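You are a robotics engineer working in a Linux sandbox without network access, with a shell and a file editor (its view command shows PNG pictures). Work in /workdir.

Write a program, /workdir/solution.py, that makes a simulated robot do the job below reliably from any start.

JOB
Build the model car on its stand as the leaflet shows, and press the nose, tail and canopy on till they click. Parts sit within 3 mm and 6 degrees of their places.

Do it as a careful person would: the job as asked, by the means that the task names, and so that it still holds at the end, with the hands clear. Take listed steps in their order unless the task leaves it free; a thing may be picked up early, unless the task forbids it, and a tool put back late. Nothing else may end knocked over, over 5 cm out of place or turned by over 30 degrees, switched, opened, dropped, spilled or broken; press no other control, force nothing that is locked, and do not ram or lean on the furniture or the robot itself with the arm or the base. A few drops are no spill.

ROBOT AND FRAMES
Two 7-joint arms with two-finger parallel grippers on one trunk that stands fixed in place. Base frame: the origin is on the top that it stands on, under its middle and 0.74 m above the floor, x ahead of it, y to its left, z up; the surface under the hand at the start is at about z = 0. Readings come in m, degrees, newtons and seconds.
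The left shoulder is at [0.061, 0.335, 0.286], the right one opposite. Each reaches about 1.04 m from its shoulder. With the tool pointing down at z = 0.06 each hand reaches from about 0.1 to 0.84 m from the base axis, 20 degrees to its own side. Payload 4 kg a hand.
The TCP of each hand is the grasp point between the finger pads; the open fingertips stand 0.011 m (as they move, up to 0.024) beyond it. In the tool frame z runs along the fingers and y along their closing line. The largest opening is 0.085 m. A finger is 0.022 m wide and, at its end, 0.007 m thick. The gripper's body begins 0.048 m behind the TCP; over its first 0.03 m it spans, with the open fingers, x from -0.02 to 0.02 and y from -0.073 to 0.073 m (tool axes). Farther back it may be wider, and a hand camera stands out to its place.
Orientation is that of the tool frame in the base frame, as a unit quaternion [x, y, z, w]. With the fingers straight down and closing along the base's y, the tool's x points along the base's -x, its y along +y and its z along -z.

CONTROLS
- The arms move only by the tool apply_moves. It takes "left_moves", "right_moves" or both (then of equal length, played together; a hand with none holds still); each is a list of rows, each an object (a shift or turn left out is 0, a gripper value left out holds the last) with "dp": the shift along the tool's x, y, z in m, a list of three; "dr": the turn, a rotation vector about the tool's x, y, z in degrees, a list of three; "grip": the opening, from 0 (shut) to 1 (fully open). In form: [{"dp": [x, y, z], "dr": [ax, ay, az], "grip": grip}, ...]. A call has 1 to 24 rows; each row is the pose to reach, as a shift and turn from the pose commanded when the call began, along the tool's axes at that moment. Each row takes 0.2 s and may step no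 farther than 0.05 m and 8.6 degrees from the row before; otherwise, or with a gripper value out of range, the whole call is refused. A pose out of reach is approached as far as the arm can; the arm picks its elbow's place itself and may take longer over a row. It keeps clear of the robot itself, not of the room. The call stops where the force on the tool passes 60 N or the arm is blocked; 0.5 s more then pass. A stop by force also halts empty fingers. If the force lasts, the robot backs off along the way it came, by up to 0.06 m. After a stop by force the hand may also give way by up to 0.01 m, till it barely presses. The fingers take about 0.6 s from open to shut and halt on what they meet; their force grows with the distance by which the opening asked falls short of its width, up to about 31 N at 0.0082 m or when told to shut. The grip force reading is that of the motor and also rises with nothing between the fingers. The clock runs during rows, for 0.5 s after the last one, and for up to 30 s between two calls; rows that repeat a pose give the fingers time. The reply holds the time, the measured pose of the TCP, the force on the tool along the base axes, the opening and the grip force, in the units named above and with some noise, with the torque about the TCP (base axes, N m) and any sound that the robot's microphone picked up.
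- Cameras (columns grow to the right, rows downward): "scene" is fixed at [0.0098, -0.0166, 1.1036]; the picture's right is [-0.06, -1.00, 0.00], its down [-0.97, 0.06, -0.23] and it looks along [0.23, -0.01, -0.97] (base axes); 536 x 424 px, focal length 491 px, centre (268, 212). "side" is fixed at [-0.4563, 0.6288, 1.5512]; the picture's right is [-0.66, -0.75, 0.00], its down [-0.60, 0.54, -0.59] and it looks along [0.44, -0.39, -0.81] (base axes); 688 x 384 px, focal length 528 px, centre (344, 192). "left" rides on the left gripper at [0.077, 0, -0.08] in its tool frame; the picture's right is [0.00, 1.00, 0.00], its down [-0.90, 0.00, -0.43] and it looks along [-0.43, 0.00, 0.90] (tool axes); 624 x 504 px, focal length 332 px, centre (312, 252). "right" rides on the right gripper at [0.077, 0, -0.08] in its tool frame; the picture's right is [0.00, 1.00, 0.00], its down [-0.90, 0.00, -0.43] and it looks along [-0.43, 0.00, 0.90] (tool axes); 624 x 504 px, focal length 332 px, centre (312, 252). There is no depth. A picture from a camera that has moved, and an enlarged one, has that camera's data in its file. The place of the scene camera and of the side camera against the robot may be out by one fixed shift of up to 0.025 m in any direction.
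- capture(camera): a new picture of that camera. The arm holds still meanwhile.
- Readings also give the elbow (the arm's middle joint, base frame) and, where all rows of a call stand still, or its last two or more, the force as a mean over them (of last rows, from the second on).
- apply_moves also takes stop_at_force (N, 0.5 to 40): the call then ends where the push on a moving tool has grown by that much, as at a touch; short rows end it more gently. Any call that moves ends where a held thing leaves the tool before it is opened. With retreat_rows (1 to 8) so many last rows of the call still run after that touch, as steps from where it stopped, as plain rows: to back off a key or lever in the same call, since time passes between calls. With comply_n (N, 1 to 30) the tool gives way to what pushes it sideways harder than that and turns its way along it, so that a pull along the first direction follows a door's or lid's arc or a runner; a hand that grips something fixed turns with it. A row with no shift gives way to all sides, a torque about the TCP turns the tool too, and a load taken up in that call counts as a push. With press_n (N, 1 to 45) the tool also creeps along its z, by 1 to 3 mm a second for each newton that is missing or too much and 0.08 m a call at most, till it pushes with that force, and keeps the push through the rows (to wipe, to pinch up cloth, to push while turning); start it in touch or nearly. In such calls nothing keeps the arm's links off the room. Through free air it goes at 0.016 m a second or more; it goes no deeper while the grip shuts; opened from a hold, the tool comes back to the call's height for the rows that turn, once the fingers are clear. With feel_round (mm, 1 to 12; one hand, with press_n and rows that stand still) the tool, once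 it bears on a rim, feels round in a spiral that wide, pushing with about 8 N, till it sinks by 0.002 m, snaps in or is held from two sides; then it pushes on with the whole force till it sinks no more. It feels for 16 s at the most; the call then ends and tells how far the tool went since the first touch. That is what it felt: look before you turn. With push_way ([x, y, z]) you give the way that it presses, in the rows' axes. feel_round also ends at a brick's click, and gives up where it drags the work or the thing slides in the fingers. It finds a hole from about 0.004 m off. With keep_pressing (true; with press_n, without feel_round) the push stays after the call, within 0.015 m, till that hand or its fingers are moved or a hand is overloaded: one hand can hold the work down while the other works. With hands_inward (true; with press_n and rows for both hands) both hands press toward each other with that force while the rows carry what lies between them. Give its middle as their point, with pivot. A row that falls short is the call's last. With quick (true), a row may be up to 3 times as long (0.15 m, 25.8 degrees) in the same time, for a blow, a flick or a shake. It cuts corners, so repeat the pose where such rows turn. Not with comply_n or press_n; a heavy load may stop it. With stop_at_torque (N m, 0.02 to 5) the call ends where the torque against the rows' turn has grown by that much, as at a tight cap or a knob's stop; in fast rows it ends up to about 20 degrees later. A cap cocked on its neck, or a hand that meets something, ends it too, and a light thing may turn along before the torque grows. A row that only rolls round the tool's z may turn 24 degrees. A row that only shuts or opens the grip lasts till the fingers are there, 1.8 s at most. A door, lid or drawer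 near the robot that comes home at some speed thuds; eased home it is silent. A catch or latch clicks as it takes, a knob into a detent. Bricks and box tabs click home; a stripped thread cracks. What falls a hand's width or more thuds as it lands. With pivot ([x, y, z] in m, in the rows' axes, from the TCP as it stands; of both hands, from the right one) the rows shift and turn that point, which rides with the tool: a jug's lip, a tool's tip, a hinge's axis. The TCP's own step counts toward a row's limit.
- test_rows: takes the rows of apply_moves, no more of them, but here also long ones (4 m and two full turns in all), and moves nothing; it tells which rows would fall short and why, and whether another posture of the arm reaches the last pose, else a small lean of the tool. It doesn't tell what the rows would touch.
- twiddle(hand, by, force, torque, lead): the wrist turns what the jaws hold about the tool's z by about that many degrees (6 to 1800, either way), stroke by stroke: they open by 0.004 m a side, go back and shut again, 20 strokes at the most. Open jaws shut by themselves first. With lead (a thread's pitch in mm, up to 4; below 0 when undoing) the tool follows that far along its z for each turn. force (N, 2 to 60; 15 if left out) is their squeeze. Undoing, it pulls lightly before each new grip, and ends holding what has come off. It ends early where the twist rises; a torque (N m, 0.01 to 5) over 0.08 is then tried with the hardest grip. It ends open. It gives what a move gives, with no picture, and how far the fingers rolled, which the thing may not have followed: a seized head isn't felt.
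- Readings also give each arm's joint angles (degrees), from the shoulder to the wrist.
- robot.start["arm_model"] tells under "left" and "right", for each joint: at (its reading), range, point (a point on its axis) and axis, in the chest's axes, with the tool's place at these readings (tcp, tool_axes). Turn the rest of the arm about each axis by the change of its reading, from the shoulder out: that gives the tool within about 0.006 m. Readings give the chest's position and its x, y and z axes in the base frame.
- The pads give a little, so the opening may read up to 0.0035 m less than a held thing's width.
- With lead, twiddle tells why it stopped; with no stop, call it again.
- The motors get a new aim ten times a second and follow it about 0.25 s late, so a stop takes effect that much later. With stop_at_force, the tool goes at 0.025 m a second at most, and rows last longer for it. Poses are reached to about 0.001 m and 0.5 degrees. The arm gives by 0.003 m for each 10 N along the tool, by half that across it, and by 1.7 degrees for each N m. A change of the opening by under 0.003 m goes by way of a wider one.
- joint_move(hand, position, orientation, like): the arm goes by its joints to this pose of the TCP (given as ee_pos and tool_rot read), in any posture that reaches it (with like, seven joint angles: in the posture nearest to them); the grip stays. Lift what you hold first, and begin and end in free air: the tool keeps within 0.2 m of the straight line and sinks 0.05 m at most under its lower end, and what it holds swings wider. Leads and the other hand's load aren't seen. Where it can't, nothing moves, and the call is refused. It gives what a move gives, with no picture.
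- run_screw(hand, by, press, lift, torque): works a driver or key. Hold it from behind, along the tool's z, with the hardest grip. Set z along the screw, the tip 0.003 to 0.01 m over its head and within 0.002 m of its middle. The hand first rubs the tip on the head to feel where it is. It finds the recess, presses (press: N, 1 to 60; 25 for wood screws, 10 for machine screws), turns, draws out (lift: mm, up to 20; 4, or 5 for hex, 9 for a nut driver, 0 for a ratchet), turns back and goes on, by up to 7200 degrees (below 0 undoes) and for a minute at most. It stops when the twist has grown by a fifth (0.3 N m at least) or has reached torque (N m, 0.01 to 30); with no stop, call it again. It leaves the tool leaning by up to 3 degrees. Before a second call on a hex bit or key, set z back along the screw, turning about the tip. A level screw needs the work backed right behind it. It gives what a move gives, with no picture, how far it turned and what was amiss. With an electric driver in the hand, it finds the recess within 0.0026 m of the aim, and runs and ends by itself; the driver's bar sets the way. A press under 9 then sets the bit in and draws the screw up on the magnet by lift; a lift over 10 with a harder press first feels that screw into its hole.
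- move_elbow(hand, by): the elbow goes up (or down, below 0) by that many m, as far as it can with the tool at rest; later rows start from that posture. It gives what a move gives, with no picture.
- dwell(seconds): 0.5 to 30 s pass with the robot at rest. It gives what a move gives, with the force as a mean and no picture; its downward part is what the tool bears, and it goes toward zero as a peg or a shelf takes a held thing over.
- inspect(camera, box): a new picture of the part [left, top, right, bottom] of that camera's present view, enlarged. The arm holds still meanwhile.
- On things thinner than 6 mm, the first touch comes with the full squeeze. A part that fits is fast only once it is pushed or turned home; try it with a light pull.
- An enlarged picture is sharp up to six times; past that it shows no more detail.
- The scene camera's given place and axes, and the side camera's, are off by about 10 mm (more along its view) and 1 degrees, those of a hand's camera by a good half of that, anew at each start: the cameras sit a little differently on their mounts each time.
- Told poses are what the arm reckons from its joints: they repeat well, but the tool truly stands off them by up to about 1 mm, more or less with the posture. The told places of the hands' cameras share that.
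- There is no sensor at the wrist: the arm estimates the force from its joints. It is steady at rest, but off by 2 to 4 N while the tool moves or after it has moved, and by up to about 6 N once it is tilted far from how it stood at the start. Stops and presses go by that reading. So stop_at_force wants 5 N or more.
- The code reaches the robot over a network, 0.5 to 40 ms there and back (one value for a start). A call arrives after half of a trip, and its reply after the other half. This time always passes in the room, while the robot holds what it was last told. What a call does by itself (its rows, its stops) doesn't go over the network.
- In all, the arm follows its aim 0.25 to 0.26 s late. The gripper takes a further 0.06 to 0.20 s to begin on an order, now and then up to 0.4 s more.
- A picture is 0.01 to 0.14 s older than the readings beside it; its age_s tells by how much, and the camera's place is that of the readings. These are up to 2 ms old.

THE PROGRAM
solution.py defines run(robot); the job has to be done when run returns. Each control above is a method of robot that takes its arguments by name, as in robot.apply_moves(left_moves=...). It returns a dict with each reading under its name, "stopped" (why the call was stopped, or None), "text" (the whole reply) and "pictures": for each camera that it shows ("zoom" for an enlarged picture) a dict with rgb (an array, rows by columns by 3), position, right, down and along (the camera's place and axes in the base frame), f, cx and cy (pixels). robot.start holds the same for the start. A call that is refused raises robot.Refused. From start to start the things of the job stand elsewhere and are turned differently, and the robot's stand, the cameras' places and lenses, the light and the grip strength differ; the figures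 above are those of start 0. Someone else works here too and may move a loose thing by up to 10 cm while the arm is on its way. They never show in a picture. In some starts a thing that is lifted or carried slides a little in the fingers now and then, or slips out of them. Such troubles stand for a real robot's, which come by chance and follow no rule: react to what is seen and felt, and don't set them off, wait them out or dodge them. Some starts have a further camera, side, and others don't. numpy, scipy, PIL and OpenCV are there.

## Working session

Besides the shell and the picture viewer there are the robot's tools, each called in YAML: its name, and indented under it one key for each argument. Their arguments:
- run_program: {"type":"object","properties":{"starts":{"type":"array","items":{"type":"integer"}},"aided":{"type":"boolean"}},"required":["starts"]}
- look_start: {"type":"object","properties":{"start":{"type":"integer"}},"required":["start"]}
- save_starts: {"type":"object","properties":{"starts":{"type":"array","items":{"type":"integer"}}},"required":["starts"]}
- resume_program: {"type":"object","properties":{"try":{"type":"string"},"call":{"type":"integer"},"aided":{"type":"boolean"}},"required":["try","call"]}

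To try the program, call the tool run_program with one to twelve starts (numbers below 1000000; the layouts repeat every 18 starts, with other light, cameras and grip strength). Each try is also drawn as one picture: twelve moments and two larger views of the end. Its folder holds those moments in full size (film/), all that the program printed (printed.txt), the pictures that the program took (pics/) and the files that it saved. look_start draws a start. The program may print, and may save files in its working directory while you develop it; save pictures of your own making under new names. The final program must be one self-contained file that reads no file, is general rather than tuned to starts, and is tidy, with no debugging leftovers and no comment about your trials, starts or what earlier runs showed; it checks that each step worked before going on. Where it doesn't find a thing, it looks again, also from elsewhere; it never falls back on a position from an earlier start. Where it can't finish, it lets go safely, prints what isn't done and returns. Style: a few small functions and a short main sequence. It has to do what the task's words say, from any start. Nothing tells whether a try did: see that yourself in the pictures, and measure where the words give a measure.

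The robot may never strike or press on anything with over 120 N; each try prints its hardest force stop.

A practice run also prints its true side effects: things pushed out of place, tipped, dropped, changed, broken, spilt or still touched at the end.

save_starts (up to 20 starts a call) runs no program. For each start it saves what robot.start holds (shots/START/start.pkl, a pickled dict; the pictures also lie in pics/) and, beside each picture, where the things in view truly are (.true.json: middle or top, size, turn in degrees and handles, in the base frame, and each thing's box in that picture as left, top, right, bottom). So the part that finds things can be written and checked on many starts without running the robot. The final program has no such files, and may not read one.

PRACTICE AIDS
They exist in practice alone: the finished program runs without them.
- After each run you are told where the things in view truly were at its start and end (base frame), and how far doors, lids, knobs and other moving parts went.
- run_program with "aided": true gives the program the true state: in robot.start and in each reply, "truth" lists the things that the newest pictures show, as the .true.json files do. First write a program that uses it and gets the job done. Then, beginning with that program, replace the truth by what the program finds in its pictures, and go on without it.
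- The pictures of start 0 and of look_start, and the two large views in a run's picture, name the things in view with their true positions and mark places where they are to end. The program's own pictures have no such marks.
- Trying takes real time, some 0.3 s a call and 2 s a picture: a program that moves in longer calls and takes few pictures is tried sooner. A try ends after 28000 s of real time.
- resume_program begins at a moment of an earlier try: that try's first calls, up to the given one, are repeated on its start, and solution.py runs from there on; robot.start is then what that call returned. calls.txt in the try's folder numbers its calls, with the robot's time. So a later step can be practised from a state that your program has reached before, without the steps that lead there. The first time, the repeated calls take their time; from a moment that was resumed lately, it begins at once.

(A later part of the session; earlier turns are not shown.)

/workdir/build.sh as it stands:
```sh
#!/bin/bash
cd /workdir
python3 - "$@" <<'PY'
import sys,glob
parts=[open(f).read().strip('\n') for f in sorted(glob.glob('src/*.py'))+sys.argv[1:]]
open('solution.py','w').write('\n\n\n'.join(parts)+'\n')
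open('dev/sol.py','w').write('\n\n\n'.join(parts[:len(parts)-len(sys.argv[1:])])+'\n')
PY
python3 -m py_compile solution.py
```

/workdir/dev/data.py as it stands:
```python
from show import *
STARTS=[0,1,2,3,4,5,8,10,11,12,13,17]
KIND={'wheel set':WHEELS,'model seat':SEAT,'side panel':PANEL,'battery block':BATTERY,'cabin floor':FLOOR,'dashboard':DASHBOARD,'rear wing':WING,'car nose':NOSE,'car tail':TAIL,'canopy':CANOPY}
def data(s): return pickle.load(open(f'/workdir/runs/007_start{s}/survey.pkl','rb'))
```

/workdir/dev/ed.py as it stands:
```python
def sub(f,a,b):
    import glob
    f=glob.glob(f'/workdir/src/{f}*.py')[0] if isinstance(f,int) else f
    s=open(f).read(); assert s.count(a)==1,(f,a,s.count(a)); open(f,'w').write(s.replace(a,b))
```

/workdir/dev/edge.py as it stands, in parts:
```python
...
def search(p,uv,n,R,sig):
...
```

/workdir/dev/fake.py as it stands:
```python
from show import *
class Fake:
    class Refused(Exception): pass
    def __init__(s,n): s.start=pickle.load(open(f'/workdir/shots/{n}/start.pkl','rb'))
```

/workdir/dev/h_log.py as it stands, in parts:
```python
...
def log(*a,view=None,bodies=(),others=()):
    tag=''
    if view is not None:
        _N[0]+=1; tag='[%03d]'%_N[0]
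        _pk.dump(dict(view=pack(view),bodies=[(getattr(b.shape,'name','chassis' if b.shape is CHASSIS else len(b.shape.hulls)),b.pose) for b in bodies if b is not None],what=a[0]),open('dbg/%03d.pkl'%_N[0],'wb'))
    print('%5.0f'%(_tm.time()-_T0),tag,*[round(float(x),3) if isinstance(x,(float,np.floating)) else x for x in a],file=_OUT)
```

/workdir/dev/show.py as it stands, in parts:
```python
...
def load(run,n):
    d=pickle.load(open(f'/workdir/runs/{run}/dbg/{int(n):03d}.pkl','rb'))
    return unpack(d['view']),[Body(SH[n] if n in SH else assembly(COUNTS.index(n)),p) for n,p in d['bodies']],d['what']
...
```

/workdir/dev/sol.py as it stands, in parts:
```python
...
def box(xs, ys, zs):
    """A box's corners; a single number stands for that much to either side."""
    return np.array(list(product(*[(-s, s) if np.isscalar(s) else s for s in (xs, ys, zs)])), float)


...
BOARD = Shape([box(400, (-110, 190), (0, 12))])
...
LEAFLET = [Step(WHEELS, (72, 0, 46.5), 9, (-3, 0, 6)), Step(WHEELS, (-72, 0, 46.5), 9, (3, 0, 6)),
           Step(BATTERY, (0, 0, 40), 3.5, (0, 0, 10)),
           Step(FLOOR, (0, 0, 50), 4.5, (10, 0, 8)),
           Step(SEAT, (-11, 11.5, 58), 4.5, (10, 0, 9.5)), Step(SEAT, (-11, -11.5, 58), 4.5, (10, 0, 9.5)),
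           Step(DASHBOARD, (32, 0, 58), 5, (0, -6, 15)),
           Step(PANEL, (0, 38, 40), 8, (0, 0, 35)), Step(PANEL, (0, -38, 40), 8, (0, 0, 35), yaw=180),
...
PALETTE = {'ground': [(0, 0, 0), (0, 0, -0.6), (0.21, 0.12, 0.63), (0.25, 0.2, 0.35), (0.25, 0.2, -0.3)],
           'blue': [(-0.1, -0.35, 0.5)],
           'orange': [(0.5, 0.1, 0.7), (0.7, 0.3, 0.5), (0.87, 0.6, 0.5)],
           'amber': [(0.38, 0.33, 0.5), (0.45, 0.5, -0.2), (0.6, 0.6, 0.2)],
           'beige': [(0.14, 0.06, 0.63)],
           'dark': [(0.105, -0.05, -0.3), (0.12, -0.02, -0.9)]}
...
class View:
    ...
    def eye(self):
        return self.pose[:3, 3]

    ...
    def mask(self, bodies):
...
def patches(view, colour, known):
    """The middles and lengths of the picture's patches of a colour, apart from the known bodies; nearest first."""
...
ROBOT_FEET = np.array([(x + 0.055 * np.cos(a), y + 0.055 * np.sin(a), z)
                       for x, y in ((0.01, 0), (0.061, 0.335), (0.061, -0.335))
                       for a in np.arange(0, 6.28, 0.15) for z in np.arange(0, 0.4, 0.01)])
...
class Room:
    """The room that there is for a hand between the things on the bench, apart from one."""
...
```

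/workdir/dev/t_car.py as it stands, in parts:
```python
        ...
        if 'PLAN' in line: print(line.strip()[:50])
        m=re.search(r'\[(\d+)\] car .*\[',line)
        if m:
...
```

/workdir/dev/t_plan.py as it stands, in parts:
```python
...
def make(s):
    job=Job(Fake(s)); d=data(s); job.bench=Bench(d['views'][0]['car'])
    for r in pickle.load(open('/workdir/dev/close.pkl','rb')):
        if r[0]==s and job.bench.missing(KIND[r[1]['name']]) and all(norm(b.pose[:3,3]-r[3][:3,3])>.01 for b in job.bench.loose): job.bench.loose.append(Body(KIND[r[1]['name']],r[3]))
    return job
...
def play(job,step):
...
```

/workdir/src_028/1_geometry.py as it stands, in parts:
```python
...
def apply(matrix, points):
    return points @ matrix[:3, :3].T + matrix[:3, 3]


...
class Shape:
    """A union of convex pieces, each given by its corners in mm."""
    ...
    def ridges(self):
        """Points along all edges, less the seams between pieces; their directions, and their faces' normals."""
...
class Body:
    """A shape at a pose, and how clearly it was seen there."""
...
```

View /workdir/v/a.png

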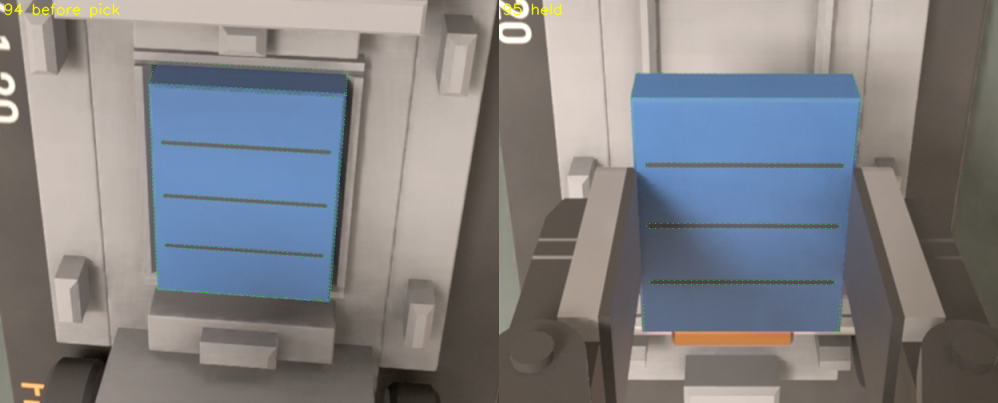

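```bash
cd /workdir; PYTHONPATH=dev python3 - <<'E'
from ed import sub
sub(2,"WRIST_AND_CAMERA = Shape(","TRUNK = Shape([box((-150, 65), 50, (0, 125))])\nWRIST_AND_CAMERA = Shape(")
sub(4,"view.mask([*known, *view.blockers])","view.mask([*known, *view.blockers, Body(TRUNK, np.eye(4))])")
sub(4,"apart from the known bodies; nearest first.","apart from the known bodies and the robot; nearest first.")
sub(6,"< bench.board[0, 3] + 0.22","< bench.board[0, 3] + (0.26 if lost else 0.22)")
sub(7,"""        self.bench, self.points = bench, np.vstack([ROBOT_FEET, apply(bench.board, BOARD.ridges[0, ::3]), *clouds])
""","""        self.bench, self.points = bench, np.vstack([ROBOT_FEET, apply(bench.board, BOARD.ridges[0, ::3]), *clouds])
        reached = (apart_from.cloud - bench.board[:3, 3]) @ (1, 0, -0.5) if apart_from else ()
        self.to_leaflet = np.max(reached, initial=TO_LEAFLET)
""")
sub(7,"np.where(abs(aside) < 0.27, 0.2, 0.25)","np.where(abs(aside) < 0.27, self.to_leaflet, 0.25)")
sub(7,"TO_WALL = 0.645\n","TO_WALL = 0.645\nTO_LEAFLET = 0.2\n")
E
./build.sh dev/h_log.py
cat dev/show.py dev/t_plan.py; cat src/1_geometry.py
```

```text
import sys,pickle,glob,os
sys.path.insert(0,'/workdir/dev')
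from sol import *
import sol
from mont import mont
np.set_printoptions(precision=3, suppress=True, linewidth=170)
THICK=int(os.environ.get("TH",1))
SH={p.name:p for p in (WHEELS,BATTERY,FLOOR,SEAT,DASHBOARD,PANEL,NOSE,TAIL,CANOPY,WING)}; SH['chassis']=CHASSIS; SH['stand']=STAND
COUNTS=list(np.cumsum([1+len(CHASSIS.hulls)]+[len(s.part.hulls) for s in LEAFLET]))
sol.log=lambda *a,**k:None
def unpack(d):
    T=d['told']
    pic=dict(right=T[:3,0],down=T[:3,1],along=T[:3,2],position=T[:3,3],rgb=cv2.imdecode(d['png'],1),f=d['f'],cx=d['middle'][0]+.5,cy=d['middle'][1]+.5)
    return View(pic,(0,0,0),inv(T)@d['pose'],[hand_at(p,o*MM) for p,o in d['hands']],d.get('board'))
def draw(view,bodies,gamma=0.7,count=8000):
    im=np.uint8(255*(view.rgb[...,::-1]/255.)**gamma).copy()
    for k,b in enumerate(bodies):
        _,px,_=view.edges(b,[o for o in bodies if o is not b],count)
        for p in np.rint(px).astype(int): im[p[1]:p[1]+THICK,p[0]:p[0]+THICK]=[(0,255,0),(255,255,0),(255,0,255)][min(k,1)]
    return im
def load(run,n):
    d=pickle.load(open(f'/workdir/runs/{run}/dbg/{int(n):03d}.pkl','rb'))
    return unpack(d['view']),[Body(SH[n] if n in SH else assembly(COUNTS.index(n)),p) for n,p in d['bodies']],d['what']
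if __name__=='__main__':
    run,cols,scale=sys.argv[1],int(sys.argv[2]),float(sys.argv[3])
    ims,labels=[],[]
    for n in sys.argv[4:]:
        r=run
        if ':' in n: r,n=n.split(':')
        raw=n.endswith('r'); n=n.rstrip('r')
        v,b,w=load(r,n); ims.append(draw(v,[] if raw else b)); labels.append(f'{n} {w}')
    mont(ims,cols,'/workdir/v/a.png',scale,labels)
from fake import *
from data import *
import time
def make(s):
    job=Job(Fake(s)); d=data(s); job.bench=Bench(d['views'][0]['car'])
    for r in pickle.load(open('/workdir/dev/close.pkl','rb')):
        if r[0]==s and job.bench.missing(KIND[r[1]['name']]) and all(norm(b.pose[:3,3]-r[3][:3,3])>.01 for b in job.bench.loose): job.bench.loose.append(Body(KIND[r[1]['name']],r[3]))
    return job
def tilt(g): return round(np.degrees(np.arccos(np.clip(-g.tool[2,2],-1,1))))
def play(job,step):
    B=job.bench; out=step.part.name[:5]+':'
    for k in range(5):
        picks=Picks(B,job.arms,[b for b in B.loose if b.shape is step.part])
        for nm,f in (('',lambda:picks.to_mount(step)),('UP',picks.to_stand_up),('HAND',picks.to_hand_over),('SHIFT',picks.to_shift),('SKEW',lambda:Picks(B,job.arms,list(picks.rooms),True).to_shift())):
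            plan=f()
            if plan: break
        else:
            b=list(picks.rooms)[0]; B.loose.remove(b); d=plan_drag(B,job.arms,b)
            if not d: return out+'NONE!!'
            B.loose.append(b.moved(pose(d[2]))); out+='DRAG '; continue
        arm,body,g,*sec=plan; out+=f'{nm}{arm.name[0]}{tilt(g)}/{g.cost:.0f}'
        B.loose.remove(body)
        if sec: arm=job.arms[arm.side>0]; g=sec[0]; out+=f'>{tilt(g)}/{g.cost:.0f}'
        arm.held=Body(step.part,inv(g.tool)); arm.held_width=g.width
        m=plan_mount(B,arm,step)
        if m: arm.held=None; return out+f' h{m[1]/MM:g}'
        b=plan_set_down(B,job.arms,arm); B.loose.append(b); arm.held=None; out+=f' down{b.pose[2,2]:.0f} '
    return out+'LOOP!!'
if __name__=='__main__':
  print({n:len(p.grasps) for n,p in KIND.items()})
  for s in map(int,sys.argv[1:]):
    job=make(s); t=time.time(); out=[]
    for step in LEAFLET:
        out.append(play(job,step)); job.bench.done+=1
    print(s,'%.0fs'%(time.time()-t),' | '.join(out),flush=True)
"""Builds the model car on its stand, in the order of the leaflet.

Each part has a small solid model whose edges are fitted to the hand cameras' pictures: to find
it, to see how it sits in the fingers, and to check it on the car. Poses are 4 x 4 matrices in m.
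The car's frame lies on the table under the stand's middle, x to the car's front and z up.
"""
from bisect import bisect_left
from contextlib import suppress
from dataclasses import dataclass, replace
from functools import cache, cached_property
from itertools import cycle, islice, product

import cv2
import numpy as np
from numpy.linalg import inv, norm
from scipy.optimize import least_squares
from scipy.spatial import ConvexHull, KDTree
from scipy.spatial.transform import Rotation

MM = 0.001
X, Y, Z = np.eye(3)
SIDES = (1, -1)


class Setback(Exception):
    """A step did not work; it may be tried again after a new look. The weight tells how much to shun the same way."""
    weight = 1


class OutOfReach(Setback):
    """The arm could not make a move, though nothing stopped it."""
    weight = 3


# ---------------------------------------------------------------- geometry

def pose(position=(0, 0, 0), rotation=np.eye(3)):
    matrix = np.eye(4)
    matrix[:3, :3], matrix[:3, 3] = rotation, position
    return matrix


def turn(axis, degrees, about=(0, 0, 0)):
    rotation = cv2.Rodrigues(np.radians(degrees) * np.asarray(axis, float))[0]
    return pose(about - rotation @ about, rotation)


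def twist(vector, about=(0, 0, 0)):
    """The motion given as a shift and a rotation vector."""
    return pose(vector[:3]) @ turn(vector[3:], np.degrees(1), about)


def frame(position, z, x):
    """The pose with this z axis whose x axis is nearest to the given one."""
    z = unit(z)
    y = unit(np.cross(z, x))
    return pose(position, np.column_stack([np.cross(y, z), y, z]))


def unit(vectors):
    return vectors / (norm(vectors, axis=-1, keepdims=True) + 1e-12)


def apply(matrix, points):
    return points @ matrix[:3, :3].T + matrix[:3, 3]


def rotation_vector(matrix):
    return Rotation.from_matrix(matrix[..., :3, :3]).as_rotvec(degrees=True)


def angle_between(first, second):
    return norm(rotation_vector(inv(first) @ second), axis=-1)


def between(start, end, share):
    step = inv(start) @ end
    return start @ pose(step[:3, 3] * share) @ turn(rotation_vector(step), share)


class Shape:
    """A union of convex pieces, each given by its corners in mm."""

    def __init__(self, pieces, crease=24):
        self.hulls = [ConvexHull(np.asarray(piece) * MM) for piece in pieces]
        self.corners = np.vstack([hull.points[hull.vertices] for hull in self.hulls])
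        self.centre, self.half = (self.corners.min(0) + self.corners.max(0)) / 2, np.ptp(self.corners, axis=0) / 2
        self.radius = norm(self.corners - self.centre, axis=1).max()
        planes = [np.unique(hull.equations.round(6), axis=0) for hull in self.hulls]
        self.planes = np.vstack(planes).astype(np.float32)
        self.firsts = np.cumsum([0] + [len(p) for p in planes[:-1]])
        self.crease = np.cos(np.radians(crease))

    def heights(self, points):
        return points.astype(np.float32) @ self.planes[:, :3].T + self.planes[:, 3]

    def distance(self, points):
        """Roughly how far the points lie outside (below 0: inside)."""
        return np.maximum.reduceat(self.heights(points), self.firsts, 1).min(1)

    def hides(self, points, eye, grow=-0.03 * MM):
        """Which points' lines of sight to the eye pass through the shape."""
        near, far = self.heights(points) - np.float32(grow), self.heights(eye) - np.float32(grow)
        crossing, entering = near / (near - far + np.float32(1e-12)), near > far
        enter = np.maximum.reduceat(np.where(entering, crossing, 0), self.firsts, 1)
        leave = np.minimum.reduceat(np.where(entering, 1, crossing), self.firsts, 1)
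        return (enter < leave).any(1)

    @cached_property
    def ridges(self):
        """Points along all edges, less the seams between pieces; their directions, and their faces' normals."""
        found = []
        for hull in self.hulls:
            for (face, k), other in np.ndenumerate(hull.neighbors):
                (start, end), (a, b) = hull.points[np.delete(hull.simplices[face], k)], hull.equations[[face, other], :3]
                if other > face and a @ b < 0.99995:
                    points = np.linspace(start, end, 2 * int(norm(end - start) / MM) + 3)[1::2]
                    found += [(point, unit(end - start), a, b) for point in points]
        points, _, a, b = ridges = np.swapaxes(found, 0, 1)
        above, *beside = (self.distance(points + way * 0.1 * MM) < 0 for way in (a + b, 3 * a - b, 3 * b - a))
        return ridges[:, above | ~np.any(beside, axis=0)]

    def outline(self, eye, count):
        """Up to that many points, and their directions, along the contours and creases that the eye sees."""
        points, ways, a, b = self.ridges
        first, second = ((eye - points) * self.ridges[2:]).sum(2) > 0
        shown = np.flatnonzero((first != second) | first & ((a * b).sum(1) < self.crease))
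        shown = shown[np.linspace(0, len(shown) - 1, min(count, len(shown))).astype(int)]
        shown = shown[~self.hides(points[shown], eye)]
        return points[shown], ways[shown]

    @cached_property
    def cloud(self):
        """Points all over the surface, a few mm apart."""
        points = [self.corners]
        for triangle in np.vstack([hull.points[hull.simplices] for hull in self.hulls]):
            steps = int(np.ptp(triangle, axis=0).max() / (1.5 * MM)) + 1
            a, b = np.triu_indices(steps + 1)
            points.append(np.column_stack([a, b - a, steps - b]) @ triangle / steps)
        points = np.vstack(points)
        return points[np.unique(np.rint(points / (2.5 * MM)), axis=0, return_index=True)[1]]

    @cached_property
    def rests(self):
        """The directions in the shape that can point up while it lies still."""
        faces = ConvexHull(self.corners).equations
        weight = np.average([hull.points.mean(0) for hull in self.hulls], 0, [hull.volume for hull in self.hulls])
        found = []
        for up in -faces[np.argsort(-faces[:, :3] @ weight - faces[:, 3]), :3]:
            leaned = unit(up + 0.2 * np.array(list(product((0, 1, -1), repeat=3))))
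            heights = ((weight - self.corners) @ leaned.T).max(0)
            if heights[0] < heights.min() + 0.03 * MM and all(up @ other < 0.97 for other in found):
                found.append(up)
        return found


@dataclass(eq=False)
class Body:
    """A shape at a pose, and how clearly it was seen there."""
    shape: Shape
    pose: np.ndarray
    score: float = 1

    @property
    def centre(self):
        return apply(self.pose, self.shape.centre)

    @property
    def corners(self):
        return apply(self.pose, self.shape.corners)

    @property
    def cloud(self):
        return apply(self.pose, self.shape.cloud)

    def moved(self, motion):
        return replace(self, pose=motion @ self.pose)

    def reversed(self, axis):
        """The part turned half round on one of its own axes, with its core staying in place."""
        return replace(self, pose=self.pose @ turn(axis, 180, self.shape.core.centre))

    def clearance(self, points, most=0.01):
        """How far the nearest of the points lies outside, up to that much."""
        local = self.pose[:3, :3].T @ points.T - (self.pose[:3, 3] @ self.pose[:3, :3])[:, None]
        near = (abs(local - self.shape.centre[:, None]) < self.shape.half[:, None] + most).all(0)
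        return self.shape.distance(local[:, near].T).min(initial=most)

    def hides(self, points, eye, grow):
        rays = unit(points - eye)
        hidden = norm(np.cross(rays, self.centre - eye), axis=1) < self.shape.radius + grow
        if hidden.any():
            back = inv(self.pose)
            hidden[hidden] = self.shape.hides(apply(back, points[hidden]), apply(back, eye), grow)
        return hidden
```

```bash
cd /workdir/dev; cat > t_x.py <<'E'
from t_plan import *
import re
for run in ('029_start15','029_start16','028_start84','028_start92','028_start98','027_start80'):
    ns=[re.search(r'\[(\d+)\]',l).group(1) for l in open(f'../runs/{run}/log.txt') if ' survey ' in l][:30]
    out=[]
    for n in ns:
        v,_,_=load(run,n)
        for c in PALETTE:
            if c=='ground': continue
            out+=[(c,*s[:2].round(2)) for s,_ in patches(v,c,[]) if -0.06<s[0]<0.08 and abs(s[1])<0.45]
    import collections
    print(run,[(k[0],float(k[1]),float(k[2]),n) for k,n in collections.Counter(out).items()][:14])
job=make(8); v,b,_=load('029_start8',54); B=job.bench; B.done=1; B.loose=[b[0]]; print(B.board[:3,3],b[0].centre, Room(B,b[0]).to_leaflet)
print(play(job,LEAFLET[1]))
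E
OMP_NUM_THREADS=1 python3 t_x.py
```

```text
029_start15 [('beige', -0.02, -0.34, 1), ('beige', 0.08, 0.3, 1), ('beige', 0.01, 0.34, 1), ('beige', 0.0, 0.31, 1), ('beige', 0.03, 0.31, 3), ('beige', 0.07, 0.33, 2), ('beige', 0.03, 0.34, 3), ('beige', -0.01, 0.35, 1), ('amber', -0.05, 0.3, 1), ('beige', 0.08, -0.32, 2), ('amber', -0.05, 0.27, 1), ('beige', -0.0, 0.36, 1), ('amber', -0.05, 0.2, 2), ('beige', 0.07, 0.34, 3)]
029_start16 [('beige', 0.05, -0.3, 1), ('beige', 0.05, -0.33, 2), ('beige', -0.0, 0.33, 1), ('beige', 0.06, -0.3, 1), ('beige', -0.01, 0.31, 1), ('beige', 0.05, -0.32, 1), ('beige', 0.01, 0.35, 1), ('amber', -0.06, 0.08, 1), ('amber', 0.07, 0.27, 1), ('beige', 0.04, 0.39, 1), ('beige', 0.04, -0.35, 1), ('beige', 0.05, 0.39, 1), ('beige', 0.05, -0.35, 1), ('beige', 0.01, 0.34, 1)]
028_start84 [('beige', -0.02, -0.33, 1), ('beige', 0.02, 0.32, 1), ('orange', 0.02, 0.42, 1), ('amber', -0.06, 0.17, 1), ('beige', 0.01, 0.31, 1)]
028_start92 [('beige', 0.03, -0.33, 1), ('beige', 0.02, 0.34, 1), ('beige', 0.01, 0.32, 1), ('amber', -0.06, 0.15, 1), ('amber', -0.06, 0.21, 1), ('beige', -0.06, -0.23, 1), ('beige', 0.03, -0.3, 2), ('amber', -0.06, -0.18, 1), ('beige', 0.01, -0.34, 1)]
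028_start98 [('dark', 0.06, 0.17, 1), ('beige', 0.06, -0.32, 1), ('dark', 0.06, 0.18, 1), ('amber', 0.02, 0.18, 1), ('beige', -0.01, 0.35, 1), ('beige', 0.06, -0.28, 1), ('dark', -0.02, 0.19, 1), ('beige', 0.05, 0.39, 2), ('beige', 0.05, -0.34, 2)]
027_start80 [('beige', -0.03, -0.35, 1), ('beige', 0.08, 0.36, 1), ('beige', 0.08, -0.31, 1), ('dark', 0.06, 0.18, 2), ('beige', 0.02, 0.32, 1), ('orange', -0.02, 0.29, 1), ('orange', -0.05, 0.29, 1), ('amber', 0.04, 0.25, 10), ('beige', 0.03, 0.33, 1), ('dark', 0.02, 0.22, 1), ('beige', 0.02, 0.35, 2), ('dark', 0.07, 0.27, 1), ('dark', 0.01, 0.23, 9), ('beige', 0.05, 0.33, 3)]
[ 0.256 -0.045  0.   ] [0.462 0.153 0.022] 0.2241247808289273
wheel:l15/2 h7.5
```

```bash
cd /workdir; PYTHONPATH=dev python3 - <<'E'
from ed import sub
sub(8,"""                log('SETBACK', setback)
""","""                log('SETBACK', setback)
                print(f'Setback: {setback}.')
""")
E
cat > final.sh <<'E'
#!/bin/bash
# builds the clean solution.py (no log lines)
cd /workdir; ./build.sh
grep -vE '^\s*(if .*: )?log\(' dev/sol.py > solution.py
python3 -m py_compile solution.py; grep -nE '(^|[^.a-z_])log\(' solution.py; wc -l solution.py
python3 - <<'PY'
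import ast,collections
src=open('/workdir/solution.py').read(); t=ast.parse(src)
used=collections.Counter([n.id for n in ast.walk(t) if isinstance(n,ast.Name) and isinstance(n.ctx,ast.Load)]+[n.attr for n in ast.walk(t) if isinstance(n,ast.Attribute) and isinstance(n.ctx,ast.Load)])
for n in ast.walk(t):
    if isinstance(n,(ast.FunctionDef,ast.ClassDef)) and not used[n.name] and n.name not in('run','__init__'): print('unused def',n.name)
    if isinstance(n,ast.alias) and not used[n.asname or n.name]: print('unused import',n.name)
    if isinstance(n,ast.Attribute) and isinstance(n.ctx,ast.Store) and not used[n.attr]: print('unused attr',n.attr)
    if isinstance(n,ast.FunctionDef):
        ld={m.id for m in ast.walk(n) if isinstance(m,ast.Name) and isinstance(m.ctx,ast.Load)}
        st={m.id for m in ast.walk(n) if isinstance(m,ast.Name) and isinstance(m.ctx,ast.Store)}|{a.arg for a in n.args.args}
        for x in st-ld-{'_','self'}: print('unused local',n.name,x)
        if '_' in ld: print('reads _',n.name)
for n in t.body:
    if isinstance(n,ast.Assign):
        for m in ast.walk(n):
            if isinstance(m,ast.Name) and isinstance(m.ctx,ast.Store) and not used[m.id]: print('unused global',m.id)
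print('longest line',max(map(len,src.splitlines())))
PY
E
chmod +x final.sh; ./final.sh; cp -r src src_030
```

```text
427:# Shades as log(red / green), log(green / blue) and log(brightness), each less that of the board.
1661 solution.py
longest line 153
```

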